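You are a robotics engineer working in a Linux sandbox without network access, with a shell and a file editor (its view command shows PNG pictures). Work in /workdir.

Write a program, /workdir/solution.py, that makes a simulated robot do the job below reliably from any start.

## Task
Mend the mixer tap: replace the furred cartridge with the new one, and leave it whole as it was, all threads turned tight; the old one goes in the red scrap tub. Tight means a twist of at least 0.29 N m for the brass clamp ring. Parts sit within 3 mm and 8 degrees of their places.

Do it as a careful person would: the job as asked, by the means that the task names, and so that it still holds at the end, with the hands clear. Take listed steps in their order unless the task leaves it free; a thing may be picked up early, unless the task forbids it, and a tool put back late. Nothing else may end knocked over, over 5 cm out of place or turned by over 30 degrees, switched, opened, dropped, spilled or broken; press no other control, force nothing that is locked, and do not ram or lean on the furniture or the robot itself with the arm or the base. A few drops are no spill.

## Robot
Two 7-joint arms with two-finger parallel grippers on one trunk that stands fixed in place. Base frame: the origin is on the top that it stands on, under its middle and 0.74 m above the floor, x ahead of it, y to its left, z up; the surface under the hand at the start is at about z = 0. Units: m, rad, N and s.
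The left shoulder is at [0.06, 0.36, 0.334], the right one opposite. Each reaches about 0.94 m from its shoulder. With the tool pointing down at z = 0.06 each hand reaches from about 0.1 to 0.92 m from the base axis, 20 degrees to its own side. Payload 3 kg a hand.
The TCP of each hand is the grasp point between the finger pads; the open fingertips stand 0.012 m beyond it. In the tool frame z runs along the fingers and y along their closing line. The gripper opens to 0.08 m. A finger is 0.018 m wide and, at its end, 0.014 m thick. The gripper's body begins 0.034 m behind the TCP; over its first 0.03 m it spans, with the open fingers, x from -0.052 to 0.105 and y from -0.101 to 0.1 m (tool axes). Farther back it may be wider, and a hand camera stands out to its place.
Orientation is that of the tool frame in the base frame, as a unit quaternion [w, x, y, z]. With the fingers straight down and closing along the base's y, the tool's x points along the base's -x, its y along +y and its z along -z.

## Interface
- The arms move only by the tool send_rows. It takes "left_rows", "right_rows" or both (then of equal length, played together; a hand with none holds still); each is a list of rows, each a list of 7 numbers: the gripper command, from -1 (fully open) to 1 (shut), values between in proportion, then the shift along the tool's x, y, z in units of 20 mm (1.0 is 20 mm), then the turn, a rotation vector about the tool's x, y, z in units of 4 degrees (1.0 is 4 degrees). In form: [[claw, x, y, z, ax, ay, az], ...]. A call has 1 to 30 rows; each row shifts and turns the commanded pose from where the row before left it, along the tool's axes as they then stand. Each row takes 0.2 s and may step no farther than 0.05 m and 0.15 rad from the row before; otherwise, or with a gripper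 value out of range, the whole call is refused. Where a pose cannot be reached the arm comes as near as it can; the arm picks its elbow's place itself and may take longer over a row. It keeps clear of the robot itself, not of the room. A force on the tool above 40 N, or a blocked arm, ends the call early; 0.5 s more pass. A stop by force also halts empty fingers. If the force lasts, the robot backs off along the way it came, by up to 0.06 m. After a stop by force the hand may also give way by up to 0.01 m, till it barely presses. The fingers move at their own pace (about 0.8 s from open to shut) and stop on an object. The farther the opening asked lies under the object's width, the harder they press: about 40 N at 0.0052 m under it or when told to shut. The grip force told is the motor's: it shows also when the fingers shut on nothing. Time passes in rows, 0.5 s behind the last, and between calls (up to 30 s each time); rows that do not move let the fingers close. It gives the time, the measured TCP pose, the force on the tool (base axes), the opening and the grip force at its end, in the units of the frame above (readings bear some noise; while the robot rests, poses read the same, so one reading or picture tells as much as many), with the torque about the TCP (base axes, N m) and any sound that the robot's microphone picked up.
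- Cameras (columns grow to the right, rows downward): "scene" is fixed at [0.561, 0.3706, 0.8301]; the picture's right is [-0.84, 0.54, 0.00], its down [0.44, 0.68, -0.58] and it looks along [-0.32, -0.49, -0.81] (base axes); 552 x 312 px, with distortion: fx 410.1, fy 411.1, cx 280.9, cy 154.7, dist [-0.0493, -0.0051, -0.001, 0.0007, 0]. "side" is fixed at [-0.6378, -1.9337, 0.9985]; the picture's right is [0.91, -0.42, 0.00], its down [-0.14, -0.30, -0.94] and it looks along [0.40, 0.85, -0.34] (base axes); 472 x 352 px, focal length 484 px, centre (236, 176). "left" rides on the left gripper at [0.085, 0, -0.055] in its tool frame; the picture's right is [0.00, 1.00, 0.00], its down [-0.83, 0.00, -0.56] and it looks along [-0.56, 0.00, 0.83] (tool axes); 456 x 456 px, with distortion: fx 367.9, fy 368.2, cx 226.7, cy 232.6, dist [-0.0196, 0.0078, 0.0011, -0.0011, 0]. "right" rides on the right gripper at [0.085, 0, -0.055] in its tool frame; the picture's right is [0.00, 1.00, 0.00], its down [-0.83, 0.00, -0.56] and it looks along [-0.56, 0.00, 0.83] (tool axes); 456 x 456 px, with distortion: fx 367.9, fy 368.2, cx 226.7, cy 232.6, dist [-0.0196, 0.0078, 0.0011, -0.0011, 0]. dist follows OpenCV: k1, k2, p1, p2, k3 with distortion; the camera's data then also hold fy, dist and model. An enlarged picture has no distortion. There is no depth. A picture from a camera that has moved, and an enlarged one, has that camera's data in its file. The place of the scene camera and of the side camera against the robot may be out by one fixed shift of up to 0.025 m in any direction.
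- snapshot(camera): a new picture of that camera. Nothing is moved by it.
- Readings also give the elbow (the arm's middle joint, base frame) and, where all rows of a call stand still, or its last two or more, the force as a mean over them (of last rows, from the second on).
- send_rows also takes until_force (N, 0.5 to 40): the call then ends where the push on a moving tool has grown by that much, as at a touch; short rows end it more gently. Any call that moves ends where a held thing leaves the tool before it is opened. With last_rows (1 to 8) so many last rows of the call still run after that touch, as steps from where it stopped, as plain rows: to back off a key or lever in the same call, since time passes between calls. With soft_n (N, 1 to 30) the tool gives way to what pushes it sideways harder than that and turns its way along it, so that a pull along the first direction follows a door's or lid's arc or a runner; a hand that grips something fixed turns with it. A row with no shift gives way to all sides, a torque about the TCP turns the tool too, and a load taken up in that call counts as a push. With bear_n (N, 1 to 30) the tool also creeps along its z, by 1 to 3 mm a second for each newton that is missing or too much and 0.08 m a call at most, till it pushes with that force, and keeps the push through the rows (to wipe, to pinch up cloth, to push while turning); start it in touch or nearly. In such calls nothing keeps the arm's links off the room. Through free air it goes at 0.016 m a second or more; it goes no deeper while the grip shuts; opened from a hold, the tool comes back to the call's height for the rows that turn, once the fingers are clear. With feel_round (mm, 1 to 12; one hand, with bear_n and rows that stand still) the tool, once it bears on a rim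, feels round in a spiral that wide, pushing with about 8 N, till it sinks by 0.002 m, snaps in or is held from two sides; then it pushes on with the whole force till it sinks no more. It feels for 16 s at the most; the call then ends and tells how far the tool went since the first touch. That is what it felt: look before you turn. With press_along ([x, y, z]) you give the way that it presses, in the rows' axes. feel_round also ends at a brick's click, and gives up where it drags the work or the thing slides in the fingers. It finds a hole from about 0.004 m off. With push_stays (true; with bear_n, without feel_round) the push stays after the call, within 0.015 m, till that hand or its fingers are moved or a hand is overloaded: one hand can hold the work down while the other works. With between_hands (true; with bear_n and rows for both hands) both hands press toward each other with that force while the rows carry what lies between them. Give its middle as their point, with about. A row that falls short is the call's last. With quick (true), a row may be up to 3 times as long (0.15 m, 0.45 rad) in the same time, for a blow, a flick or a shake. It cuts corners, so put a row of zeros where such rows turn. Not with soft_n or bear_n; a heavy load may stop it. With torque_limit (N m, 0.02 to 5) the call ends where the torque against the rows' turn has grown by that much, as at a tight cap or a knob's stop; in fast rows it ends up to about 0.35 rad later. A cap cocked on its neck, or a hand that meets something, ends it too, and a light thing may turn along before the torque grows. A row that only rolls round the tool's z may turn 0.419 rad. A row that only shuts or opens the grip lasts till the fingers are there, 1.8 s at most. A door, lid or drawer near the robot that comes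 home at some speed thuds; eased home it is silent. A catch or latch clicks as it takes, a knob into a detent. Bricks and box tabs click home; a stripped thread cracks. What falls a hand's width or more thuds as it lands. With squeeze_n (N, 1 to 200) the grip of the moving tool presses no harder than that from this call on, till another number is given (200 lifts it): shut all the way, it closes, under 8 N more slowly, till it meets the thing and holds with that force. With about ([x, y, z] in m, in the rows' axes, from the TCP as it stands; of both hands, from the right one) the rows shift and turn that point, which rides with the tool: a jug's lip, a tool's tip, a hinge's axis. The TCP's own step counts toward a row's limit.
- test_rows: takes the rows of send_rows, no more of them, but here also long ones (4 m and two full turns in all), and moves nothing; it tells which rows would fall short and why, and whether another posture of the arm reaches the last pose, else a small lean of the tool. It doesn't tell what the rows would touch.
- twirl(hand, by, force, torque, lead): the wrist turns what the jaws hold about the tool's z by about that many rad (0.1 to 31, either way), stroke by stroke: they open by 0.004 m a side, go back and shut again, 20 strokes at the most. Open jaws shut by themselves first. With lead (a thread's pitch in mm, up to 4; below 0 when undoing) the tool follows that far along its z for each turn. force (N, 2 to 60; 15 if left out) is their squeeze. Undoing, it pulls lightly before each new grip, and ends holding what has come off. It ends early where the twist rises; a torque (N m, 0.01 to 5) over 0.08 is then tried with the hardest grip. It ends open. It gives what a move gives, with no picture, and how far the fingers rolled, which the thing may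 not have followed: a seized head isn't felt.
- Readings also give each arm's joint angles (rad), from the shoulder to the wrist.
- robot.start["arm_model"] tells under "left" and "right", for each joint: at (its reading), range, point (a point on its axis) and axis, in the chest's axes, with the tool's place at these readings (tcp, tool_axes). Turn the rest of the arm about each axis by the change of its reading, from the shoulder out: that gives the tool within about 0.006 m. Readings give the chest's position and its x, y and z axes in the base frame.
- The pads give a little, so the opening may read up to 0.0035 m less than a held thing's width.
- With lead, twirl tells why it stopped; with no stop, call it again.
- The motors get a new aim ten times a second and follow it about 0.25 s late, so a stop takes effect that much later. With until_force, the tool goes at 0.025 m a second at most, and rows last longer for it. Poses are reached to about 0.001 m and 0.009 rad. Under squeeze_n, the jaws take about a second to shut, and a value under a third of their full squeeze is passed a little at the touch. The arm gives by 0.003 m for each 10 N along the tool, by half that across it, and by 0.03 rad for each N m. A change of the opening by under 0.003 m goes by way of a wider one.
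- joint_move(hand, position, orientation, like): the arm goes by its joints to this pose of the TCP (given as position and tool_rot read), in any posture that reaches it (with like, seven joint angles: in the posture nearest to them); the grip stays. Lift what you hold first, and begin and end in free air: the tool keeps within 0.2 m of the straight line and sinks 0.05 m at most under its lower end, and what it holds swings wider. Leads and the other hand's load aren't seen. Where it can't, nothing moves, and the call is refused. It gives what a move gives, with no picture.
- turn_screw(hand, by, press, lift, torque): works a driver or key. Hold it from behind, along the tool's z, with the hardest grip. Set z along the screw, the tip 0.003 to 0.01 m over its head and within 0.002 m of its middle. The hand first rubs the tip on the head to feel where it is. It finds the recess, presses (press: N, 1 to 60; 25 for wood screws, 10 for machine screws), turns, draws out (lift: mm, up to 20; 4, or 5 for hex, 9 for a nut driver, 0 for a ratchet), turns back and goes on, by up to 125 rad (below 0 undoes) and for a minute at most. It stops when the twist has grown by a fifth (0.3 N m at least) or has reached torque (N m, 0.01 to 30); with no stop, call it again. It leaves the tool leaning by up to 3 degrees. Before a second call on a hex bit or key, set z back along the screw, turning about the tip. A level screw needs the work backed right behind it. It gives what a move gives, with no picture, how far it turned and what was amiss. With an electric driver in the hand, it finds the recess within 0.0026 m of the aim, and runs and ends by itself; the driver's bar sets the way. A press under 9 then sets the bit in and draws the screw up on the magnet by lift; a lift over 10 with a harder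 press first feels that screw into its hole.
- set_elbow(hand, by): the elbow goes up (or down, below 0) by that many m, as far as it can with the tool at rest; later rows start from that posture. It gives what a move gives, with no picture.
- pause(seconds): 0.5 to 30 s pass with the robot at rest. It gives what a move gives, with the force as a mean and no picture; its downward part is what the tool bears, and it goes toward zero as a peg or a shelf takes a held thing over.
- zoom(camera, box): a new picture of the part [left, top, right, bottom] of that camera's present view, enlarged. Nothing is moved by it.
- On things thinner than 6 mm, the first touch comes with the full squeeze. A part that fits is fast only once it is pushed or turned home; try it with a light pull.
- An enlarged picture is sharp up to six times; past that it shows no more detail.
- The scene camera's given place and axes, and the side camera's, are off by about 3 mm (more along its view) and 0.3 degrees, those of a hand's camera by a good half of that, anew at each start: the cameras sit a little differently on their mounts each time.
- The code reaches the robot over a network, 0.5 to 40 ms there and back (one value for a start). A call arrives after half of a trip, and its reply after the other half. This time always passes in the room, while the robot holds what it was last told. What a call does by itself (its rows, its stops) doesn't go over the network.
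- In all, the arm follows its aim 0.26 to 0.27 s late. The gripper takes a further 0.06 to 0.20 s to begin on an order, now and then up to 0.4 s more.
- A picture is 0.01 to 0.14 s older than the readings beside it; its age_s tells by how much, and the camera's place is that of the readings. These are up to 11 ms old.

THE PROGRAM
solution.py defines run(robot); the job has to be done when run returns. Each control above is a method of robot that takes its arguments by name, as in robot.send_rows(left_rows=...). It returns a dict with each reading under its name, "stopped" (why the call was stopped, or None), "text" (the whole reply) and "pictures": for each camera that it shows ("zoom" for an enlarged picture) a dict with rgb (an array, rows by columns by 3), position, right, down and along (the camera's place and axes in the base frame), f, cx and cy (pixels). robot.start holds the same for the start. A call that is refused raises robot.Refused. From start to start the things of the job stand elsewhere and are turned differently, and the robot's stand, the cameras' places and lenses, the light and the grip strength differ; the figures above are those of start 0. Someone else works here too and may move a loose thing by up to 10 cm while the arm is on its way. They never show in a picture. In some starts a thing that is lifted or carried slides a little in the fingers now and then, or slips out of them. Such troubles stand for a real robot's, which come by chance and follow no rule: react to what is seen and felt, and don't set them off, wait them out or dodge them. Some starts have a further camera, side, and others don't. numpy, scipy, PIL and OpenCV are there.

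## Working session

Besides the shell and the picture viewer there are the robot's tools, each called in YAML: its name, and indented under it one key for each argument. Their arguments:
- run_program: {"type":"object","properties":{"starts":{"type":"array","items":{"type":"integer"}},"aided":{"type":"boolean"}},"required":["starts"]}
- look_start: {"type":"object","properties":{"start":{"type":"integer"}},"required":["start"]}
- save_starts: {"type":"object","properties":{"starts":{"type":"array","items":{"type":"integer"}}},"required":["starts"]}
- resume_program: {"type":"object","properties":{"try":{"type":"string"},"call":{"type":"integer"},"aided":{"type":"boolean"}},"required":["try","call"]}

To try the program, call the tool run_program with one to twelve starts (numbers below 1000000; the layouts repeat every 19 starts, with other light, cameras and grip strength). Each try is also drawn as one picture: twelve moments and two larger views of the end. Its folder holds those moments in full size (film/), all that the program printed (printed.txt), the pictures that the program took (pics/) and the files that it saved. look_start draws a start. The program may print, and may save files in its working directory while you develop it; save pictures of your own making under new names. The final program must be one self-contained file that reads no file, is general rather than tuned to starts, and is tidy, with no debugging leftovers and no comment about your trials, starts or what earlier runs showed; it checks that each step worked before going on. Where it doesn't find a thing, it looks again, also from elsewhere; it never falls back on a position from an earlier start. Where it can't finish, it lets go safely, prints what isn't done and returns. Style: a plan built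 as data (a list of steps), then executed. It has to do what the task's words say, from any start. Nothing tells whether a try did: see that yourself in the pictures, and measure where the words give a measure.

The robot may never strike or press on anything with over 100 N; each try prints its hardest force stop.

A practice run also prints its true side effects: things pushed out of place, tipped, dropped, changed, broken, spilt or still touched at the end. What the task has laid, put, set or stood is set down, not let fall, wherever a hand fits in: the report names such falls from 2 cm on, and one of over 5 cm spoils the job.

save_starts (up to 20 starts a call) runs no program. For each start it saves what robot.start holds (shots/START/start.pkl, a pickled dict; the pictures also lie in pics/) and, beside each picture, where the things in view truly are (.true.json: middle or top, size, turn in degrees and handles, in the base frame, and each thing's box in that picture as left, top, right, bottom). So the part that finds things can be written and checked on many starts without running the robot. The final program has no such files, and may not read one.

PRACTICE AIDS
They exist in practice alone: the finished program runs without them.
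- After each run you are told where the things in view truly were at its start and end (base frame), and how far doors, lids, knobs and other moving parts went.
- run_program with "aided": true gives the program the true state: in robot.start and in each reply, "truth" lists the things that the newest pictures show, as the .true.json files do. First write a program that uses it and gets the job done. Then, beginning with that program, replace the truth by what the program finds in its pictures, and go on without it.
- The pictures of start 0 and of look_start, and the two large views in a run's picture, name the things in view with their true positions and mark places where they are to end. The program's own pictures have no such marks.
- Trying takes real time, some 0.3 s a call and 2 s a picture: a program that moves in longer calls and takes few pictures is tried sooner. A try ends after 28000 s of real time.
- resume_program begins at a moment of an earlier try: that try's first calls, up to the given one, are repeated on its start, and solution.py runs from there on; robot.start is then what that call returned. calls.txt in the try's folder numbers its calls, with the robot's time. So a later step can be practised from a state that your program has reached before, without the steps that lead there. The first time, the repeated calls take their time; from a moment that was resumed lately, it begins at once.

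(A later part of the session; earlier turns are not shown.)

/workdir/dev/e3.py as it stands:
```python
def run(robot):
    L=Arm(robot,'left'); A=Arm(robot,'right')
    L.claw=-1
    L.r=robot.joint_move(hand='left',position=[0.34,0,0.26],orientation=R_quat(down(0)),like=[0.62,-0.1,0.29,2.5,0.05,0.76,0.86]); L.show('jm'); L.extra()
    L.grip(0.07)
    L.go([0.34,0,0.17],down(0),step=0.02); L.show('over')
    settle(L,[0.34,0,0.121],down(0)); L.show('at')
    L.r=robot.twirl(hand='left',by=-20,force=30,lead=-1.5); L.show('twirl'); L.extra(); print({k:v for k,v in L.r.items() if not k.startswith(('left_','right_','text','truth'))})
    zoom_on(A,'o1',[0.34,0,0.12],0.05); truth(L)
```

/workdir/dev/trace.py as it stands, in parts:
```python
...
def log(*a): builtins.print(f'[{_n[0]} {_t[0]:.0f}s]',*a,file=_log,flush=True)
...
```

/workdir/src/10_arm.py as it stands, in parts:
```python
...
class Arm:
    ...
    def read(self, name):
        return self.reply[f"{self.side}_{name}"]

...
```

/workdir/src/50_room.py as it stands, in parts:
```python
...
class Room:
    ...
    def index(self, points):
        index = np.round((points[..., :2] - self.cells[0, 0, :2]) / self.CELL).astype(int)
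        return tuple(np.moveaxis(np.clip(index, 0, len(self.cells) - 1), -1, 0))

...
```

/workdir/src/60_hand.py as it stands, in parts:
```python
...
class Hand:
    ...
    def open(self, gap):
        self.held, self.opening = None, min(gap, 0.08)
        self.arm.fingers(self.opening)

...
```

View /tmp/m.png

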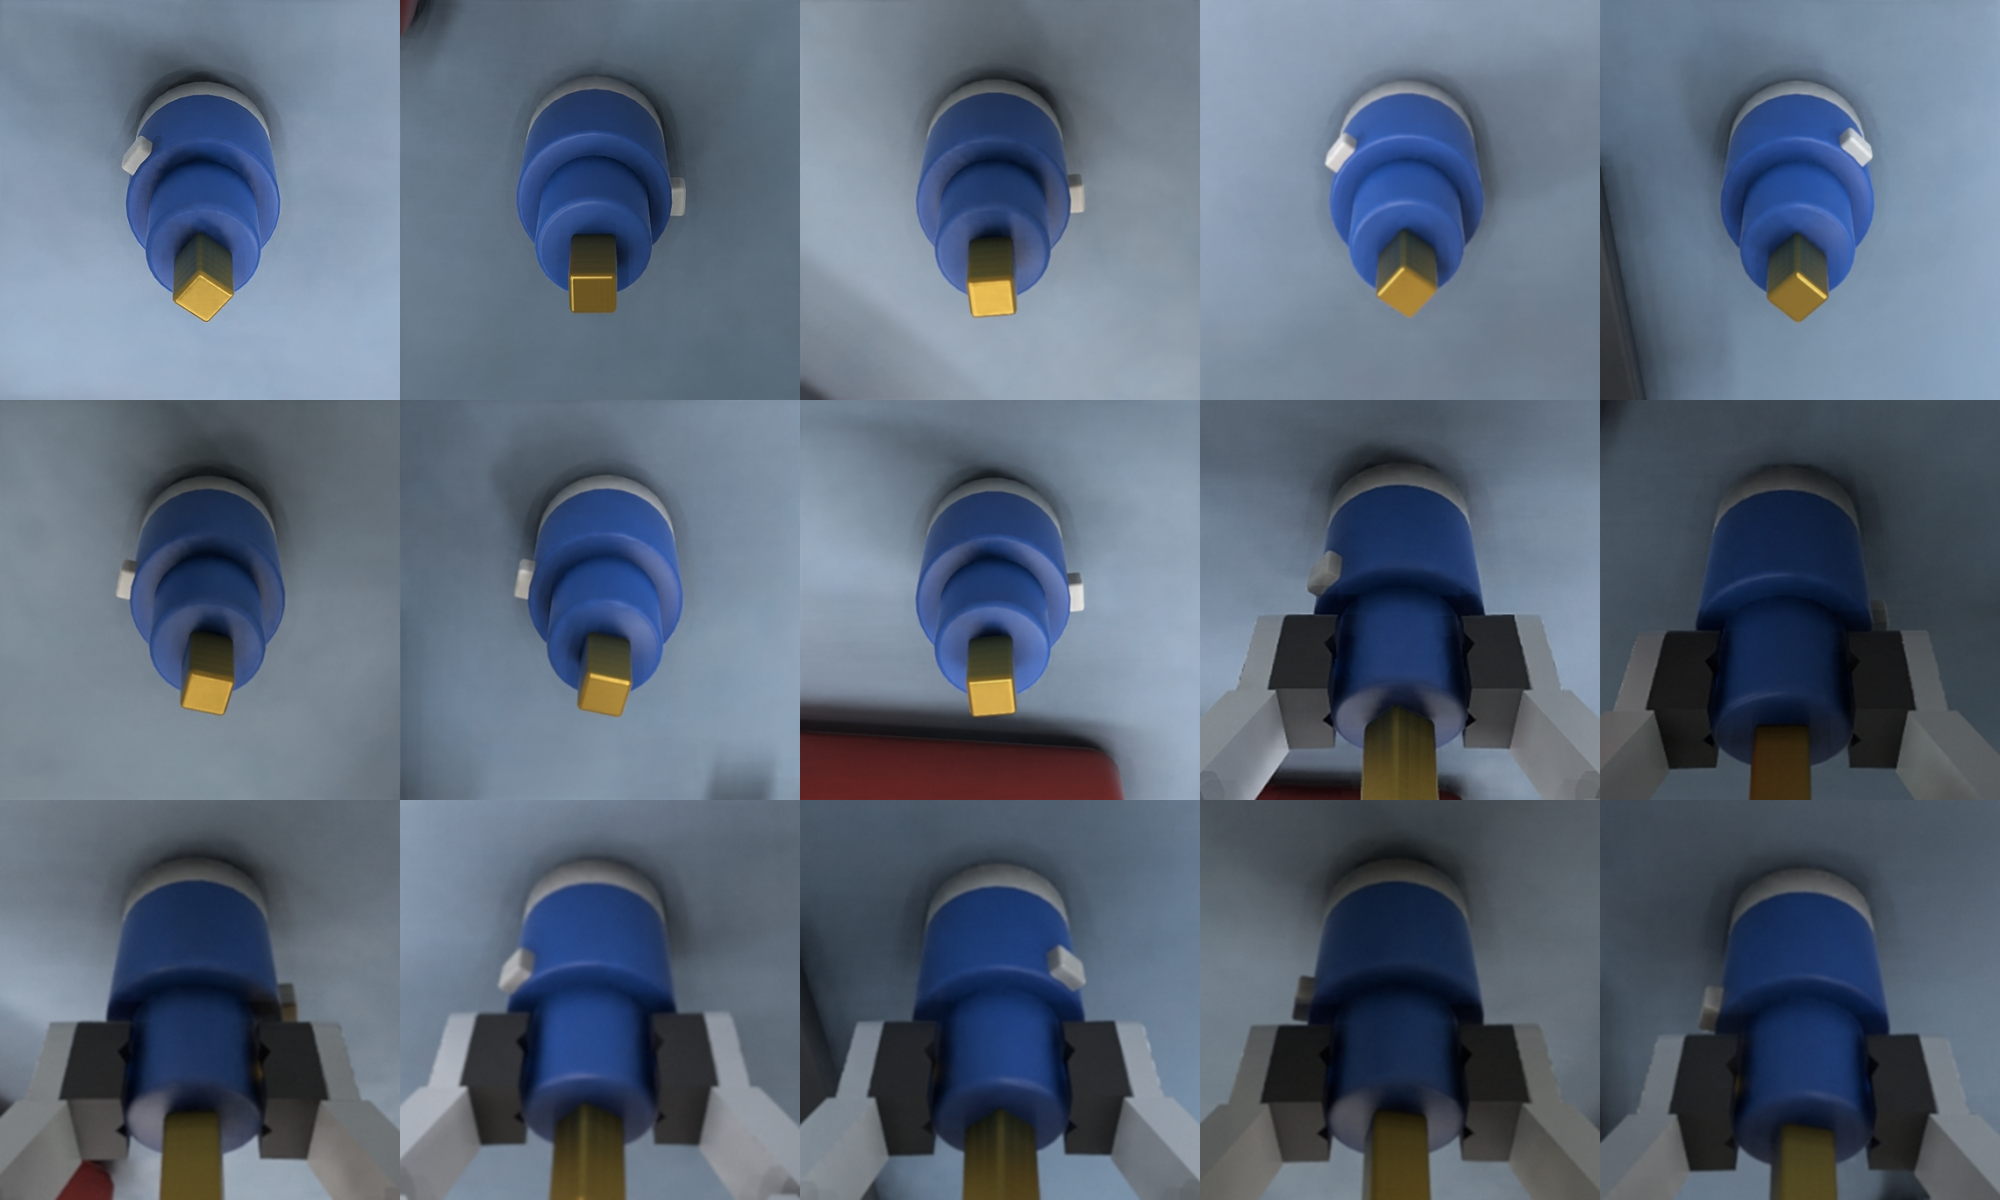

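```bash
cd /workdir; for s in 2 3 5 8; do echo == $s; awk '/## fit the new/,0' runs/016_start$s/log.txt | grep -E "##|bear_n|STOP" | grep -v torque_limit | cut -c1-190 | sed 's/send//; s/STOP.*\(HEARD.*\)/STOP \1/' | awk '{print}' | head -32; done | cut -c1-170
```

```text
== 2
[200 264s] ## fit the new cartridge
[228 304s]       30 {'until_force': 3.0} [ 0.0107 -0.1501  0.1591] [-95.8  -0.3  -0.1] F [-0.4, 0.6, -0.9] T 0.01 gap 0.0223 STOP stopped in row 22 (left hand): the force
[229 305s]       7 {'bear_n': 5.0, 'soft_n': 1.5} [ 0.0107 -0.15    0.1486] [-95.7  -0.3  -0.1] F [-0.66, 0.49, -0.2] T 0.02 gap 0.0226    
[230 308s]       13 {'until_force': 3.0} [ 0.0107 -0.1501  0.1361] [-95.7  -0.3  -0.1] F [-0.5, -0.1, -0.8] T 0.0 gap 0.0224 STOP stopped in row 11 (left hand): the force
[231 310s]       7 {'bear_n': 6.0, 'soft_n': 1.5} [ 0.0106 -0.1501  0.1334] [-95.7  -0.2   0. ] F [-0.98, 0.84, 4.35] T -0.02 gap 0.0224    
[234 314s] ## set the brass clamp ring on its thread
[293 358s]       14 {'until_force': 3.0} [ 0.0102 -0.1496  0.126 ] [-95.6  -0.   -0.2] F [-0.9, 0.4, 0.3] T -0.06 gap 0.048 STOP stopped in row 13 (left hand): the force 
[294 360s]       7 {'bear_n': 4.0, 'soft_n': 1.5} [ 0.0102 -0.1496  0.126 ] [-95.6  -0.   -0.2] F [0.69, 1.05, 3.36] T 0.03 gap 0.048    
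[295 361s] ## tighten the brass clamp ring
[588 640s] ## fit the red stop ring
[626 677s]       30 {'until_force': 3.0} [ 0.0094 -0.1496  0.1496] [-95.7   0.    0.3] F [1.3, -1.8, 1.3] T -0.04 gap 0.0348 STOP stopped in row 28 (left hand): the force
[627 679s]       7 {'bear_n': 5.0, 'soft_n': 1.5} [ 0.0098 -0.1498  0.141 ] [-95.7   0.1   0.2] F [1.23, -0.79, 0.55] T -0.02 gap 0.0348    
[628 680s]       7 {'until_force': 3.0} [ 0.0097 -0.1501  0.1352] [-95.7   0.1   0.2] F [0.9, -0.1, -0.1] T -0.02 gap 0.0348 STOP stopped in row 6 (left hand): the force 
[629 682s]       7 {'bear_n': 4.0, 'soft_n': 1.5} [ 0.0098 -0.1498  0.1352] [-95.7   0.    0.3] F [1.4, 0.29, 3.83] T 0.0 gap 0.0348    
[632 686s] ## fit the chrome dome
[662 723s]       17 {'until_force': 3.0} [ 0.01   -0.1498  0.1223] [-95.4  -0.2   0. ] F [0.9, -3.2, -3.0] T 0.03 gap 0.0544 STOP stopped in row 16 (left hand): the force
[663 725s]       7 {'bear_n': 14.0, 'soft_n': 1.5} [ 0.01  -0.15   0.122] [-95.5  -0.3  -0.2] F [1.73, 2.0, 13.14] T 0.03 gap 0.0541    
[666 729s] ## fit the lever
[693 736s] ##   the arm was stopped (out of reach)
[761 769s]       26 {'until_force': 3.0} [ 0.0089 -0.1503  0.1655] [174.4   0.    0.1] F [1.0, 0.0, 0.3] T 0.0 gap 0.0415 STOP stopped in row 17 (left hand): the force on
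[762 771s]       7 {'bear_n': 5.0, 'soft_n': 1.5} [ 0.0091 -0.15    0.1565] [174.4   0.1   0.1] F [1.51, -0.06, -0.35] T -0.01 gap 0.0415    
[763 772s]       5 {'until_force': 3.0} [ 0.0091 -0.1499  0.1543] [174.3   0.    0.1] F [1.5, -0.4, 0.5] T 0.0 gap 0.0415 STOP stopped in row 4 (left hand): the force on 
[764 774s]       7 {'bear_n': 14.0, 'soft_n': 1.5} [ 0.0096 -0.1502  0.1533] [174.4   0.2  -0. ] F [1.25, 1.74, 11.58] T 0.0 gap 0.0415  HEARD snap  
[767 778s] ## take the hand away
[770 782s] ## The tap is mended.
== 3
[205 269s] ## fit the new cartridge
[233 304s]       10 {'until_force': 3.0} [0.3395 0.0001 0.1327] [-52.1  -0.1  -0.1] F [-0.2, 0.7, 1.0] T -0.03 gap 0.0232 STOP stopped in row 10 (left hand): the force on
[234 306s]       7 {'bear_n': 6.0, 'soft_n': 1.5} [0.3396 0.0004 0.1326] [-52.1  -0.3  -0.4] F [-0.67, -0.02, 5.71] T -0.05 gap 0.0232    
[237 310s] ## set the brass clamp ring on its thread
[267 348s]       15 {'until_force': 3.0} [ 0.3397 -0.0001  0.1273] [-52.2  -0.1  -0.1] F [0.0, 0.3, -0.4] T -0.03 gap 0.0478 STOP stopped in row 12 (left hand): the force
[268 350s]       7 {'bear_n': 4.0, 'soft_n': 1.5} [0.34   0.0001 0.1267] [-52.2  -0.1  -0.1] F [-0.31, 0.48, 3.61] T 0.0 gap 0.0474    
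[269 352s] ## tighten the brass clamp ring
[869 879s] ## fit the red stop ring
[895 911s]       9 {'until_force': 3.0} [ 0.3398 -0.0005  0.1357] [-52.    0.1  -0.1] F [0.3, 0.1, -0.3] T -0.01 gap 0.035 STOP stopped in row 6 (left hand): the force on
[896 913s]       7 {'bear_n': 4.0, 'soft_n': 1.5} [ 0.341  -0.0001  0.1349] [-52.    0.2   0.1] F [-1.33, 1.48, 3.54] T 0.02 gap 0.035    
[899 917s] ## fit the chrome dome
[925 950s]       18 {'until_force': 3.0} [0.3398 0.0003 0.1217] [-52.1  -0.2  -0.1] F [2.3, -0.6, -1.4] T -0.02 gap 0.0546 STOP stopped in row 16 (left hand): the force o
[926 952s]       7 {'bear_n': 14.0, 'soft_n': 1.5} [0.3399 0.0003 0.1217] [-52.2  -0.3   0.2] F [-0.2, 0.91, 13.85] T -0.03 gap 0.0546    
[929 956s] ## fit the lever
[954 988s]       27 {'until_force': 3.0} [ 0.3403 -0.0002  0.1532] [-1.9  0.1  0.2] F [2.0, -3.1, -5.6] T -0.06 gap 0.0414 STOP stopped in row 25 (left hand): the force o
[955 990s]       7 {'bear_n': 14.0, 'soft_n': 1.5} [ 0.3403 -0.0002  0.1531] [-2.1 -0.1  0.2] F [0.41, -0.94, 11.01] T 0.03 gap 0.0414    
[958 995s] ## take the hand away
[961 998s] ## The tap is mended.
== 5
[187 269s] ## fit the new cartridge
[216 301s]       30 {'until_force': 3.0} [0.3408 0.0978 0.1686] [-76.4  -0.    0.3] F [-0.4, 0.9, 0.4] T 0.02 gap 0.0227 STOP stopped in row 15 (left hand): the force on 
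[217 303s]       7 {'bear_n': 5.0, 'soft_n': 1.5} [0.3402 0.099  0.1668] [-76.4  -0.    0.3] F [-0.77, 2.37, 3.21] T 0.02 gap 0.0227    
[218 304s]       25 {'until_force': 3.0} [0.3403 0.0993 0.1663] [-76.2  -0.2  -0. ] F [-0.3, -0.4, -0.9] T 0.02 gap 0.0227 STOP stopped in row 2 (left hand): the force on
[219 306s]       7 {'bear_n': 5.0, 'soft_n': 1.5} [0.34   0.0993 0.1574] [-76.2  -0.2  -0. ] F [0.15, 1.28, -0.15] T -0.01 gap 0.0227    
[220 307s]       19 {'until_force': 3.0} [0.3406 0.0993 0.1559] [-76.2   0.1  -0.1] F [0.9, 0.0, -0.4] T -0.02 gap 0.0227 STOP stopped in row 3 (left hand): the force on 
[221 309s]       7 {'bear_n': 5.0, 'soft_n': 1.5} [0.3407 0.0992 0.1467] [-76.2   0.1  -0.1] F [-0.14, 0.91, -0.3] T 0.01 gap 0.0227    
[222 310s]       11 {'until_force': 3.0} [0.3406 0.0991 0.143 ] [-76.2   0.1  -0.1] F [-0.1, 0.5, -0.1] T -0.01 gap 0.0227 STOP stopped in row 4 (left hand): the force on
[223 312s]       7 {'bear_n': 6.0, 'soft_n': 1.5} [0.3407 0.0991 0.1336] [-76.2   0.1  -0.1] F [-0.5, 1.08, 1.38] T 0.03 gap 0.0227    
[226 316s] ## set the brass clamp ring on its thread
[256 354s]       14 {'until_force': 3.0} [0.3397 0.1004 0.1263] [-43.    0.1  -0.1] F [1.0, -3.2, -5.1] T 0.01 gap 0.047 STOP stopped in row 13 (left hand): the force on 
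[257 356s]       7 {'bear_n': 4.0, 'soft_n': 1.5} [0.3396 0.1003 0.1268] [-43.5  -0.1   1.3] F [0.3, 0.4, 3.37] T -0.04 gap 0.047    
[258 357s] ## tighten the brass clamp ring
[385 497s] ## fit the red stop ring
[432 534s]       9 {'until_force': 3.0} [0.3409 0.0997 0.1343] [-42.9   0.1   0.2] F [0.4, -0.5, 0.4] T -0.02 gap 0.0347 STOP stopped in row 8 (left hand): the force on t
[433 536s]       7 {'bear_n': 4.0, 'soft_n': 1.5} [0.341  0.0997 0.1343] [-42.9   0.1   0.2] F [0.14, 0.02, 3.52] T 0.01 gap 0.0347    
[436 539s] ## fit the chrome dome
[463 579s]       18 {'until_force': 3.0} [0.3404 0.0996 0.1229] [-43.    0.    0.1] F [1.0, 0.0, 0.3] T 0.01 gap 0.055 STOP stopped in row 15 (left hand): the force on th
[464 581s]       7 {'bear_n': 14.0, 'soft_n': 1.5} [0.34   0.1001 0.1207] [-42.8  -0.5  -0.3] F [0.73, -1.41, 8.85] T -0.07 gap 0.0551    
[467 585s] ## fit the lever
[494 618s]       26 {'until_force': 3.0} [0.3406 0.1    0.155 ] [-3.1  0.   0.2] F [-0.7, -1.2, 0.2] T -0.03 gap 0.0412 STOP stopped in row 23 (left hand): the force on t
[495 620s]       7 {'bear_n': 14.0, 'soft_n': 1.5} [0.3407 0.1001 0.1538] [-3.  -0.2  0. ] F [-0.95, 1.36, 12.31] T -0.01 gap 0.0412  HEARD snap  
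[498 624s] ## take the hand away
[501 628s] ## The tap is mended.
== 8
[230 256s] ## fit the new cartridge
[256 283s]       10 {'until_force': 3.0} [0.1797 0.0195 0.0525] [-150.2   -0.1    0.3] F [-0.1, -0.5, 0.3] T 0.03 gap 0.0234 STOP stopped in row 5 (left hand): the force 
[259 287s] ##   the new cartridge had to be taken in another way
[288 326s]       9 {'until_force': 3.0} [ 0.0094 -0.1495  0.1336] [-95.3  -0.   -0.3] F [0.6, 0.1, 0.2] T 0.01 gap 0.0229 STOP stopped in row 7 (left hand): the force on 
[289 328s]       7 {'bear_n': 6.0, 'soft_n': 1.5} [ 0.0093 -0.1497  0.1335] [-95.3  -0.   -0.2] F [0.34, 1.18, 5.24] T 0.05 gap 0.0229    
[292 332s] ## set the brass clamp ring on its thread
[334 359s] ##   the arm was stopped (out of reach)
[343 375s]       14 {'until_force': 3.0} [ 0.0108 -0.1492  0.1327] [-95.6  -0.2  -0.3] F [0.1, -1.9, -0.5] T 0.02 gap 0.0471 STOP stopped in row 9 (left hand): the force 
[344 377s]       7 {'bear_n': 4.0, 'soft_n': 1.5} [ 0.0102 -0.1502  0.1263] [-95.6  -0.2  -0.3] F [-1.07, -1.55, 0.36] T 0.0 gap 0.0471    
[345 378s] ## tighten the brass clamp ring
[918 877s] ## fit the red stop ring
[956 913s]       30 {'until_force': 3.0} [ 0.0099 -0.1502  0.1484] [-95.5  -0.1  -0.1] F [-0.4, 1.6, -0.2] T 0.0 gap 0.0352 STOP stopped in row 29 (left hand): the force 
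[957 915s]       7 {'bear_n': 5.0, 'soft_n': 1.5} [ 0.01   -0.1502  0.1385] [-95.5  -0.1  -0.1] F [0.24, 0.44, 0.0] T -0.01 gap 0.0352    
[958 916s]       6 {'until_force': 3.0} [ 0.0106 -0.1501  0.1347] [-95.5  -0.1  -0.1] F [0.1, 0.6, -0.5] T 0.03 gap 0.0352 STOP stopped in row 5 (left hand): the force on
[959 918s]       7 {'bear_n': 4.0, 'soft_n': 1.5} [ 0.0105 -0.1501  0.1346] [-95.5  -0.2   0. ] F [0.35, 0.84, 3.83] T -0.03 gap 0.0352    
[962 922s] ## fit the chrome dome
[977 938s] ##   the fingers did not find the chrome dome on the table
[1008 979s]       17 {'until_force': 3.0} [ 0.0102 -0.1496  0.1224] [-95.6  -0.2   0. ] F [-0.3, -1.5, -2.3] T 0.01 gap 0.0553 STOP stopped in row 16 (left hand): the for
[1009 981s]       7 {'bear_n': 14.0, 'soft_n': 1.5} [ 0.0102 -0.1497  0.1222] [-95.6  -0.2   0.1] F [0.46, 0.69, 13.45] T -0.01 gap 0.0553    
[1012 985s] ## fit the lever
[1058 1018s]       26 {'until_force': 3.0} [ 0.0097 -0.1499  0.1543] [-175.6    0.1    0.2] F [0.3, -0.5, 1.0] T 0.01 gap 0.0418 STOP stopped in row 25 (left hand): the f
[1059 1020s]       7 {'bear_n': 14.0, 'soft_n': 1.5} [ 0.0097 -0.15    0.153 ] [-175.8   -0.     0.1] F [1.16, 0.69, 10.86] T 0.01 gap 0.0418  HEARD snap  
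[1062 1024s] ## take the hand away
[1065 1028s] ## The tap is mended.
```

```bash
cd /workdir; awk '/## tighten/,/## fit the red/' runs/016_start3/log.txt | cut -c1-200 | head -90; grep -l twirl dev/*.py
```

```text
[269 352s] ## tighten the brass clamp ring
[270 353s]      send 1 {'squeeze_n': 200} [0.34   0.0002 0.1267] [-52.1  -0.1  -0.1] F [-0.09, 0.03, -0.17] T -0.01 gap 0.0599    
[271 354s]      send 4  [0.3393 0.0002 0.1261] [23.3 -0.5  0.1] F [-0.3, -0.6, -0.2] T -0.05 gap 0.0599    
[272 355s]      send 1  [0.3394 0.0003 0.1259] [22.8 -0.5  0.1] F [-0.1, 0.3, 0.1] T -0.03 gap 0.0599    
[273 356s]      send 1 {'squeeze_n': 200} [0.3395 0.0002 0.1251] [22.8  0.1 -0.1] F [0.45, -2.21, -0.16] T -0.02 gap 0.0483    
[274 360s]      send 15 {'torque_limit': 0.2} [0.3404 0.0003 0.1245] [-127.2    0.3    0.3] F [2.0, -0.6, -0.9] T 0.06 gap 0.048    
[275 361s]      send 1 {'squeeze_n': 200} [ 0.3392 -0.      0.1255] [-127.4    0.3    0.2] F [1.29, -0.29, -1.96] T -0.02 gap 0.06    
[276 364s]      send 8  [0.3397 0.0009 0.1253] [23.  -0.   0.2] F [-0.3, -0.6, 0.1] T -0.02 gap 0.06   q[-0.   0.2  0.9  2.5 -0.3  0.5  1.6] 
[277 364s]      send 1  [0.3402 0.0011 0.124 ] [22.8 -0.   0.2] F [0.5, -0.3, -0.4] T 0.01 gap 0.06    
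[278 365s]      send 1  [0.3391 0.0009 0.1251] [22.8 -0.   0.2] F [0.3, 0.2, -0.7] T -0.01 gap 0.06    
[279 366s]      send 1  [ 0.3394 -0.0008  0.1257] [22.8 -0.   0.2] F [0.4, 0.6, -0.1] T 0.03 gap 0.06    
[280 367s]      send 1  [0.3404 0.0002 0.1253] [23.   0.1 -0.3] F [-0.6, -0.1, -0.2] T 0.01 gap 0.06    
[281 368s]      send 1 {'squeeze_n': 200} [0.3405 0.0001 0.1254] [23.   0.1 -0.3] F [0.02, -0.19, -0.12] T 0.03 gap 0.0484    
[282 372s]      send 15 {'torque_limit': 0.2} [ 0.3398 -0.0004  0.1246] [-127.5   -0.2    0.2] F [-2.8, -1.6, 0.4] T -0.04 gap 0.0481    
[283 373s]      send 1 {'squeeze_n': 200} [0.3406 0.     0.126 ] [-127.    -0.2    0.1] F [-1.1, -0.11, -0.9] T 0.01 gap 0.0599    
[284 375s]      send 8  [ 0.34   -0.0002  0.1261] [23.   0.  -0.2] F [0.2, 0.9, -0.6] T 0.0 gap 0.0599   q[-0.   0.2  0.9  2.5 -0.3  0.5  1.6] 
[285 376s]      send 1  [0.3403 0.0002 0.1256] [22.8 -0.1 -0.2] F [-0.5, -0.2, -0.3] T 0.0 gap 0.0599    
[286 378s]      send 1 {'squeeze_n': 200} [0.3403 0.0001 0.1256] [22.8  0.  -0.2] F [-0.16, 0.03, 0.09] T 0.02 gap 0.048    
[287 381s]      send 15 {'torque_limit': 0.2} [ 0.34   -0.0002  0.125 ] [-127.3   -0.3    0.1] F [-3.3, -1.6, 0.0] T -0.02 gap 0.048    
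[288 383s]      send 1 {'squeeze_n': 200} [0.3406 0.0001 0.1249] [-127.3    0.1    0.4] F [-0.57, -0.34, 0.06] T -0.01 gap 0.0603    
[289 385s]      send 8  [0.3402 0.0002 0.125 ] [23.3  0.2 -0.2] F [0.4, -0.1, 0.3] T 0.0 gap 0.0603   q[-0.   0.2  0.9  2.5 -0.3  0.5  1.6] 
[290 386s]      send 1  [0.3399 0.     0.1249] [22.8  0.  -0.2] F [-0.6, -0.5, -0.6] T -0.02 gap 0.0603    
[291 387s]      send 1 {'squeeze_n': 200} [0.3399 0.     0.1249] [22.8  0.2 -0.2] F [-0.24, -0.08, 0.19] T -0.03 gap 0.048    
[292 391s]      send 15 {'torque_limit': 0.2} [ 0.3397 -0.0001  0.1244] [-127.2   -0.1    0.1] F [0.3, -0.1, 0.5] T -0.08 gap 0.048    
[293 392s]      send 1 {'squeeze_n': 200} [ 0.3399 -0.0001  0.1243] [-127.1   -0.1    0.1] F [0.09, -0.09, 0.0] T 0.0 gap 0.06    
[294 394s]      send 8  [0.3401 0.0001 0.1247] [23.4 -0.2 -0.3] F [0.3, 0.0, 0.1] T -0.02 gap 0.06   q[-0.   0.2  0.9  2.5 -0.4  0.5  1.6] 
[295 395s]      send 1  [ 0.3404 -0.0007  0.1229] [23.  -0.1 -0.1] F [0.0, -0.1, 0.3] T 0.01 gap 0.06    
[296 396s]      send 1  [0.3392 0.0002 0.1241] [23.  -0.1 -0.1] F [0.8, -1.0, 0.3] T 0.02 gap 0.06    
[297 398s]      send 1 {'squeeze_n': 200} [ 0.3393 -0.0003  0.1241] [22.8 -0.1 -0.2] F [0.87, -2.61, 0.03] T -0.04 gap 0.0481    
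[298 401s]      send 15 {'torque_limit': 0.2} [0.3405 0.0008 0.1237] [-127.4    0.     0. ] F [3.7, -0.9, 0.0] T 0.0 gap 0.0479    
[299 403s]      send 1 {'squeeze_n': 200} [0.3394 0.0004 0.1247] [-127.4    0.     0. ] F [0.91, 0.02, -0.9] T 0.03 gap 0.0599    
[300 405s]      send 8  [0.3392 0.001  0.1238] [23.1  0.1 -0.1] F [-0.1, -0.9, -0.2] T -0.01 gap 0.0599   q[-0.   0.2  0.9  2.5 -0.3  0.5  1.6] 
[301 406s]      send 1  [0.3391 0.001  0.1237] [22.6  0.1 -0.1] F [-0.2, 0.1, 0.4] T 0.04 gap 0.0599    
[302 406s]      send 1  [ 0.3391 -0.0001  0.1225] [23.1  0.1 -0.1] F [-0.4, -0.5, -0.3] T 0.03 gap 0.0599    
[303 408s]      send 1 {'squeeze_n': 200} [0.3401 0.0001 0.1225] [23.1 -0.4 -0.2] F [0.24, -0.03, 0.24] T -0.05 gap 0.0482    
[304 412s]      send 15 {'torque_limit': 0.2} [0.34   0.0001 0.1221] [-127.    -0.1    0.1] F [0.9, -0.9, 0.3] T -0.01 gap 0.0482    
[305 414s]      send 1 {'squeeze_n': 200} [ 0.3399 -0.0003  0.1226] [-127.    -0.1    0.1] F [-0.04, 0.02, -0.77] T 0.02 gap 0.0604    
[306 416s]      send 8  [0.3398 0.0006 0.1229] [23.4 -0.1  0.1] F [-0.3, -0.3, -1.3] T -0.05 gap 0.0604   q[-0.   0.2  0.9  2.5 -0.3  0.5  1.6] 
[307 417s]      send 1  [0.3407 0.0007 0.1216] [23.  -0.   0.1] F [-0.1, 0.0, 0.7] T -0.02 gap 0.0604    
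[308 418s]      send 1  [ 0.3401 -0.0004  0.1227] [23.  -0.1 -0. ] F [0.1, 0.1, 0.0] T -0.01 gap 0.0604    
[309 419s]      send 1 {'squeeze_n': 200} [ 0.3397 -0.0002  0.1237] [23.  -0.1 -0.2] F [-0.52, 1.3, 2.72] T -0.04 gap 0.048    
[310 423s]      send 15 {'torque_limit': 0.2} [0.34   0.0001 0.1233] [-127.3    0.1    0.1] F [1.4, 4.1, -0.8] T 0.04 gap 0.048    
[311 424s]      send 1 {'squeeze_n': 200} [ 0.34   -0.      0.1233] [-127.4    0.1    0.1] F [0.08, 0.16, -0.16] T 0.0 gap 0.0599    
[312 427s]      send 8  [0.3393 0.     0.1225] [23.1  0.1  0. ] F [0.4, -1.8, -0.9] T -0.02 gap 0.0599   q[-0.   0.2  0.9  2.5 -0.4  0.5  1.6] 
[313 427s]      send 1  [0.3396 0.     0.1226] [22.6  0.1  0. ] F [-0.3, 0.3, 0.5] T 0.0 gap 0.0599    
[314 428s]      send 1  [0.3395 0.     0.1216] [23.1 -0.4 -0.1] F [0.7, -0.7, -0.6] T -0.01 gap 0.0599    
[315 430s]      send 1 {'squeeze_n': 200} [ 0.3396 -0.0002  0.1216] [23.1 -0.4 -0.1] F [0.08, -0.3, 0.38] T -0.05 gap 0.0483    
[316 432s]      send 15 {'torque_limit': 0.2} [ 0.3404 -0.0003  0.1217] [-33.4  -0.3   0.1] F [-0.5, 0.7, 1.5] T 0.01 gap 0.0471 STOP stopped in row 8 (left hand): the torque grew by the amount asked;
[317 433s]      send 1 {'squeeze_n': 200} [0.3392 0.0001 0.1218] [-33.4  -0.3   0.1] F [0.3, -0.25, -0.06] T 0.01 gap 0.06    
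[318 434s]      send 1  [0.3393 0.     0.1219] [-52.3  -0.3   0.2] F [0.4, 0.0, -0.9] T 0.01 gap 0.06    
[319 435s]      send 1  [0.3394 0.     0.1218] [-52.2  -0.2  -0.3] F [-0.4, -0.4, 0.6] T -0.02 gap 0.06    
[320 436s]      send 1 {'squeeze_n': 200} [0.3396 0.0001 0.1218] [-52.2  -0.1  -0.2] F [0.28, 0.12, -0.13] T -0.03 gap 0.0478    
[321 437s]      send 1  [0.3396 0.0001 0.1218] [-53.6  -0.1  -0.1] F [-1.4, 2.9, 1.6] T 0.12 gap 0.0478    
[322 438s]      send 1  [0.3396 0.0001 0.1218] [-53.7  -0.1  -0.1] F [-1.28, 3.52, 1.7] T 0.06 gap 0.0478    
[323 438s]      send 1  [0.3396 0.0001 0.1218] [-53.7  -0.1  -0.1] F [-1.35, 3.02, 1.5] T 0.03 gap 0.0478    
[324 439s]      send 1  [0.3396 0.0001 0.1218] [-53.7  -0.1  -0.1] F [-1.55, 3.42, 1.43] T 0.01 gap 0.0478    
[325 440s]      send 1  [0.3396 0.0001 0.1218] [-53.7  -0.1  -0.1] F [-1.24, 3.32, 1.31] T 0.08 gap 0.0478    
[326 441s]      send 1  [0.3396 0.0001 0.1218] [-53.7  -0.1  -0.1] F [-1.15, 3.49, 1.28] T 0.06 gap 0.0478    
[327 441s]      send 1  [0.3396 0.0001 0.1218] [-53.7   0.1  -0.1] F [-1.11, 3.28, 1.53] T -0.04 gap 0.0478    
[328 442s]      send 1  [0.3396 0.0001 0.1218] [-55.7   0.1  -0.1] F [-1.1, 3.0, 2.4] T 0.18 gap 0.0478    
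[329 443s]      send 1  [0.3396 0.0001 0.1218] [-55.8   0.1  -0.1] F [-1.07, 3.52, 1.28] T 0.11 gap 0.0478    
[330 444s]      send 1  [0.3396 0.0001 0.1218] [-55.8   0.1  -0.1] F [-1.61, 3.58, 1.31] T 0.13 gap 0.0478    
[331 444s]      send 1  [0.3396 0.0001 0.1218] [-55.9   0.2  -0.1] F [-1.21, 3.48, 1.06] T 0.01 gap 0.0478    
[332 445s]      send 1  [0.3396 0.0001 0.1218] [-55.9   0.2  -0.1] F [-1.12, 3.39, 1.49] T 0.03 gap 0.0478    
[333 446s]      send 1  [0.3396 0.0001 0.1218] [-55.9   0.2  -0.1] F [-1.29, 3.27, 1.29] T 0.14 gap 0.0478    
[334 447s]      send 1  [0.3396 0.0001 0.1218] [-55.9   0.2  -0.1] F [-1.0, 3.47, 1.66] T 0.03 gap 0.0478    
[335 447s]      send 1  [0.3396 0.0001 0.1218] [-57.6   0.2  -0.1] F [1.6, 2.0, 3.1] T 0.19 gap 0.0478    
[336 448s]      send 1  [0.3396 0.0001 0.1218] [-57.7   0.2  -0.1] F [1.71, 1.46, 3.34] T 0.02 gap 0.0478    
[337 449s]      send 1  [0.3396 0.0001 0.1218] [-57.7   0.2  -0.1] F [2.54, 1.63, 2.93] T 0.15 gap 0.0478    
[338 450s]      send 1  [0.3396 0.0001 0.1218] [-57.9   0.2  -0.1] F [2.17, 1.79, 2.97] T -0.06 gap 0.0478    
[339 450s]      send 1  [0.3396 0.0001 0.1218] [-57.9   0.2  -0.1] F [2.3, 1.78, 3.14] T 0.18 gap 0.0478    
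[340 451s]      send 1  [0.3396 0.0001 0.1218] [-57.9   0.2  -0.1] F [2.42, 2.08, 3.29] T 0.0 gap 0.0478    
[341 452s]      send 1  [0.3396 0.0001 0.1218] [-57.9   0.2  -0.1] F [2.22, 2.14, 3.54] T 0.03 gap 0.0478    
[342 453s]      send 1  [0.3397 0.0001 0.1218] [-59.7   0.2   0. ] F [-0.2, 1.6, 3.5] T 0.29 gap 0.0478    
[343 454s]      send 1  [0.3397 0.0001 0.1218] [-59.7   0.1  -0.1] F [0.06, 1.66, 3.7] T 0.01 gap 0.0478    
[344 454s]      send 1  [0.3397 0.0001 0.1218] [-59.9   0.1  -0.1] F [-0.25, 1.49, 4.09] T 0.23 gap 0.0478    
[345 455s]      send 1  [0.3397 0.0001 0.1218] [-59.9   0.2  -0.1] F [-0.22, 1.79, 4.13] T -0.09 gap 0.0478    
[346 456s]      send 1  [0.3397 0.0001 0.1218] [-59.9   0.2  -0.1] F [0.12, 1.37, 3.8] T -0.13 gap 0.0478    
[347 456s]      send 1  [0.3397 0.0001 0.1218] [-60.    0.2   0. ] F [-0.22, 1.38, 4.58] T 0.08 gap 0.0478    
[348 457s]      send 1  [0.3397 0.0001 0.1218] [-60.    0.2   0. ] F [-0.06, 1.04, 3.99] T 0.2 gap 0.0478    
[349 458s]      send 1  [0.3397 0.0001 0.1218] [-61.6   0.2   0. ] F [4.1, -0.9, -0.1] T 0.23 gap 0.0478    
[350 459s]      send 1  [0.3397 0.0001 0.1218] [-61.8   0.3  -0. ] F [2.88, 0.19, 0.43] T 0.18 gap 0.0478    
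[351 460s]      send 1  [0.3397 0.0001 0.1218] [-61.8   0.3  -0. ] F [2.96, 0.2, 0.24] T 0.18 gap 0.0478    
[352 460s]      send 1  [0.3397 0.0001 0.1218] [-61.8   0.3  -0. ] F [3.38, 0.57, 0.4] T 0.11 gap 0.0478    
[353 461s]      send 1  [0.3397 0.0001 0.1218] [-61.8   0.2   0. ] F [3.33, 0.6, 0.44] T -0.01 gap 0.0478    
[354 462s]      send 1  [0.3397 0.0001 0.1218] [-61.8   0.2   0. ] F [3.49, 0.41, 0.5] T 0.17 gap 0.0478    
[355 463s]      send 1  [0.3397 0.0001 0.1218] [-61.8   0.2   0. ] F [3.46, 0.74, 0.36] T 0.19 gap 0.0478    
[356 463s]      send 1  [0.3395 0.0004 0.1218] [-63.3   0.2  -0.1] F [2.0, 1.4, 1.1] T 0.23 gap 0.0478    
[357 464s]      send 1  [0.3395 0.0005 0.1218] [-63.5   0.2  -0.1] F [2.5, 1.12, 0.69] T 0.15 gap 0.0481    
[358 465s]      send 1  [0.3395 0.0005 0.1218] [-63.6   0.2  -0.1] F [2.51, 0.97, 0.81] T 0.14 gap 0.0481    
dev/e11.py
dev/e3.py
dev/e5.py
```

```bash
cd /workdir; grep -n twirl dev/e3.py dev/e5.py dev/e11.py | cut -c1-220; grep -h -i -E "twirl|rolled|stroke" runs/*/printed.txt | cut -c1-600 | head -20; ls runs/016_start3; cat runs/016_start3/calls.txt | head -5
```

```text
dev/e3.py:8:    L.r=robot.twirl(hand='left',by=-20,force=30,lead=-1.5); L.show('twirl'); L.extra(); print({k:v for k,v in L.r.items() if not k.startswith(('left_','right_','text','truth'))})
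dev/e5.py:7:        L.r=robot.twirl(hand='left',by=-3.14,force=30,lead=-1.5); L.show('twirl'); L.extra()
dev/e11.py:5:        L.r=robot.twirl(hand='left',by=24,force=15,lead=1.5,torque=0.45); short(L,'twirl'); L.extra(); tr(robot,'brass')
[twirl] t=51.0 p=[0.3403 0.0001 0.1209] yaw=19.5 z=[-0.0062  0.001  -1.    ] F=[-0.2, 0.7, 0.4] T=[-0.01, -0.02, -0.02] gap=0.054 gf=40.2 q=[0.682, 0.14, 0.216, 2.545, -0.058, 0.463, 1.288] stop=it has come off its thread and is still held
    | fingers rolled: -0.332
    | strokes: 2
{'stopped': 'it has come off its thread and is still held', 'time': 51.0, 'chest position': [0.0001, 0.0001, 0.334], 'chest axes': [[1.0, 0.0, 0.0], [0.0, 1.0, 0.0], [0.0, 0.0, 1.0]], 'heard': 'pop', 'fingers rolled': -0.332, 'strokes': 2, 'pictures': {}}
[twirl] t=129.0 p=[0.3399 0.0002 0.1226] yaw=0.2 z=[-0.002  -0.012  -0.9999] F=[0.2, 0.2, -0.5] T=[-0.02, 0.04, -0.01] gap=0.0727 gf=0.2 q=[0.627, 0.133, 0.271, 2.555, -0.061, 0.452, 0.953] stop=None
    | fingers rolled: -3.142
    | strokes: 2
[twirl] t=149.4 p=[ 0.3398 -0.0009  0.1234] yaw=0.3 z=[ 0.004  0.    -1.   ] F=[0.0, 0.4, 0.4] T=[0.01, 0.0, 0.0] gap=0.073 gf=0.0 q=[0.623, 0.134, 0.278, 2.548, -0.087, 0.464, 0.983] stop=None
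    | fingers rolled: -3.142
    | strokes: 2
[twirl] t=170.0 p=[ 0.3395 -0.0003  0.1238] yaw=0.2 z=[ 0.006  0.006 -1.   ] F=[0.1, 0.1, -0.4] T=[0.0, 0.01, 0.0] gap=0.0718 gf=0.0 q=[0.613, 0.133, 0.286, 2.546, -0.105, 0.469, 0.995] stop=None
    | fingers rolled: -3.142
    | strokes: 2
[twirl] t=190.4 p=[ 0.3396 -0.0003  0.1243] yaw=-0.0 z=[ 0.008   0.014  -0.9999] F=[0.5, -0.7, -0.1] T=[0.0, 0.01, -0.01] gap=0.0726 gf=0.1 q=[0.602, 0.134, 0.297, 2.543, -0.115, 0.48, 1.0] stop=None
    | fingers rolled: -3.142
    | strokes: 2
[twirl] t=211.0 p=[ 0.3396 -0.0001  0.1245] yaw=0.1 z=[ 0.002   0.012  -0.9999] F=[0.1, -0.3, -1.0] T=[0.0, 0.01, -0.01] gap=0.0725 gf=0.1 q=[0.588, 0.134, 0.309, 2.541, -0.108, 0.483, 0.993] stop=None
    | fingers rolled: -3.142
    | strokes: 2
[twirl] t=232.4 p=[ 0.34   -0.      0.1256] yaw=-0.0 z=[ 0.      0.016  -0.9999] F=[-0.6, -0.4, -0.6] T=[-0.02, 0.01, 0.03] gap=0.0721 gf=0.1 q=[0.579, 0.133, 0.319, 2.539, -0.108, 0.49, 0.991] stop=None
calls.txt
film
film.png
log.txt
pics
pics.pkl
printed.txt
solution.py
1 3.9 s joint_move
2 7.9 s joint_move
3 8.8 s send_rows
4 8.9 s snapshot
5 9.6 s zoom
```

```bash
cd /workdir; python3 - <<'E'
import re,numpy as np
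import matplotlib; matplotlib.use('Agg'); import matplotlib.pyplot as plt
fig,ax=plt.subplots(4,1,figsize=(18,12))
for a,s in zip(ax,(2,3,5,8)):
    t=open(f'runs/016_start{s}/log.txt').read(); t=t[t.index('## tighten'):t.index('## fit the red')]
    t=t[t.index('STOP'):]
    Y=[];T=[];Gp=[]
    for l in t.split('\n'):
        m=re.search(r'\] \[ *(-?[\d.]+) .*T (-?[\d.]+) gap ([\d.]+)',l)
        if m: Y.append(float(m[1]));T.append(float(m[2]));Gp.append(float(m[3]))
    a.plot(T,'.'); a.plot(np.convolve(T,np.ones(7)/7,'same')); a.plot(np.array(Y)/200,'k'); a.plot((np.array(Gp)-0.047)*300,'g'); a.set_ylim(-.8,1); a.grid()
plt.tight_layout(); plt.savefig('/tmp/m.png')
E
```

```text
Traceback (most recent call last):
  File "<stdin>", line 2, in <module>
ModuleNotFoundError: No module named 'matplotlib'
```

```bash
cd /workdir; cat dev/e11.py | cut -c1-250; grep -h -A4 "twirl" runs/013_start0/printed.txt runs/012_start0/printed.txt | cut -c1-400 | head -30; python3 - <<'E'
import re,numpy as np,cv2
im=np.full((1200,1900,3),255,np.uint8)
for k,s in enumerate((2,3,5,8)):
    t=open(f'runs/016_start{s}/log.txt').read(); t=t[t.index('## tighten'):t.index('## fit the red')]
    t=t[t.index('STOP'):]
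    Y=[];T=[];Gp=[]
    for l in t.split('\n'):
        m=re.search(r'\] \[ *(-?[\d.]+) .*T (-?[\d.]+) gap ([\d.]+)',l)
        if m: Y.append(float(m[1]));T.append(float(m[2]));Gp.append(float(m[3]))
    y0=300*k+220; X=np.arange(len(T))*3+10
    for v in (0,0.29,0.6): cv2.line(im,(0,int(y0-v*200)),(1900,int(y0-v*200)),(200,200,200),1)
    for x,v in zip(X,T): cv2.circle(im,(int(x),int(y0-v*200)),2,(255,0,0),-1)
    for a,c in ((np.convolve(T,np.ones(7)/7,'same'),(0,0,255)),(np.array(Y)/400,(0,0,0)),(np.minimum((np.array(Gp)-0.046)*300,1),(0,160,0))):
        cv2.polylines(im,[np.int32(np.c_[X,y0-a*200])],False,c,1)
cv2.imwrite('/tmp/m.png',im)
E
```

```text
def run(robot):
    L=Arm(robot,'left'); L.claw=1
    L.grip(0.056); settle(L,[0.34,0,0.1262],down(0))
    for k in range(3):
        L.r=robot.twirl(hand='left',by=24,force=15,lead=1.5,torque=0.45); short(L,'twirl'); L.extra(); tr(robot,'brass')
        if L.r['stopped']: break
    L.claw=-0.5; L.grip(0); short(L,'grip'); tr(robot,'brass')
    Z=[1,0,0,0,0,0,0]
    for k in range(3):
        L.send([[1,0,0,0,0,0,0.25],Z]); T=[L.g('wrist_torque')[2]]
        for j in range(7): T.append(robot.pause(seconds=0.5)['left_wrist_torque'][2])
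        print(T,np.mean(T)); tr(robot,'brass')
    L.grip(0.065); L.go([0.34,0,0.2],down(0))
    for name,h,z0,z1,op in (('red',0.0135,0.169,0.130,0.05),('dome',0.018,0.174,0.117,0.068),('lever',0.0145,0.171,0.148,0.06)):
        c={'red':[0.2,0.07],'dome':[0.2,-0.01],'lever':[0.3,0.2]}[name]; yaw=0 if name!='dome' else 180
        if name=='dome': yaw=-90
        L.grip(op); L.go([*c,0.2],down(yaw)); t=tr(robot,name); c=np.array(t['centre'][:2])
        if name=='lever':
            yaw=t['yaw']+90; c=c+0.0335*np.array([np.cos(np.radians(yaw)),np.sin(np.radians(yaw))])
        if name=='dome':
            L.go([c[0]-0.02,c[1],0.1],down(yaw))
        L.go([*c,0.045],down(yaw)); settle(L,[*c,h],down(yaw)); L.grip(0); short(L,'grip'); tr(robot,name)
        L.go([*c,0.2],down(yaw)); yaw=0 if name!='dome' else -90
        L.go([0.34,0,0.2],down(yaw)); settle(L,[0.34,0,z0],down(yaw)); tr(robot,name)
        while L.p[2]>z1:
            dz=0.004 if L.p[2]>z1+0.012 else 0.001
            L.send([[1,0,0,dz/0.02,0,0,0],Z,Z],until_force=20); short(L,name)
            if L.r['stopped'] or L.g('ft_force')[2]>18: break
        tr(robot,name); L.grip(op); L.go([0.34,0,0.22]); tr(robot,name)
```

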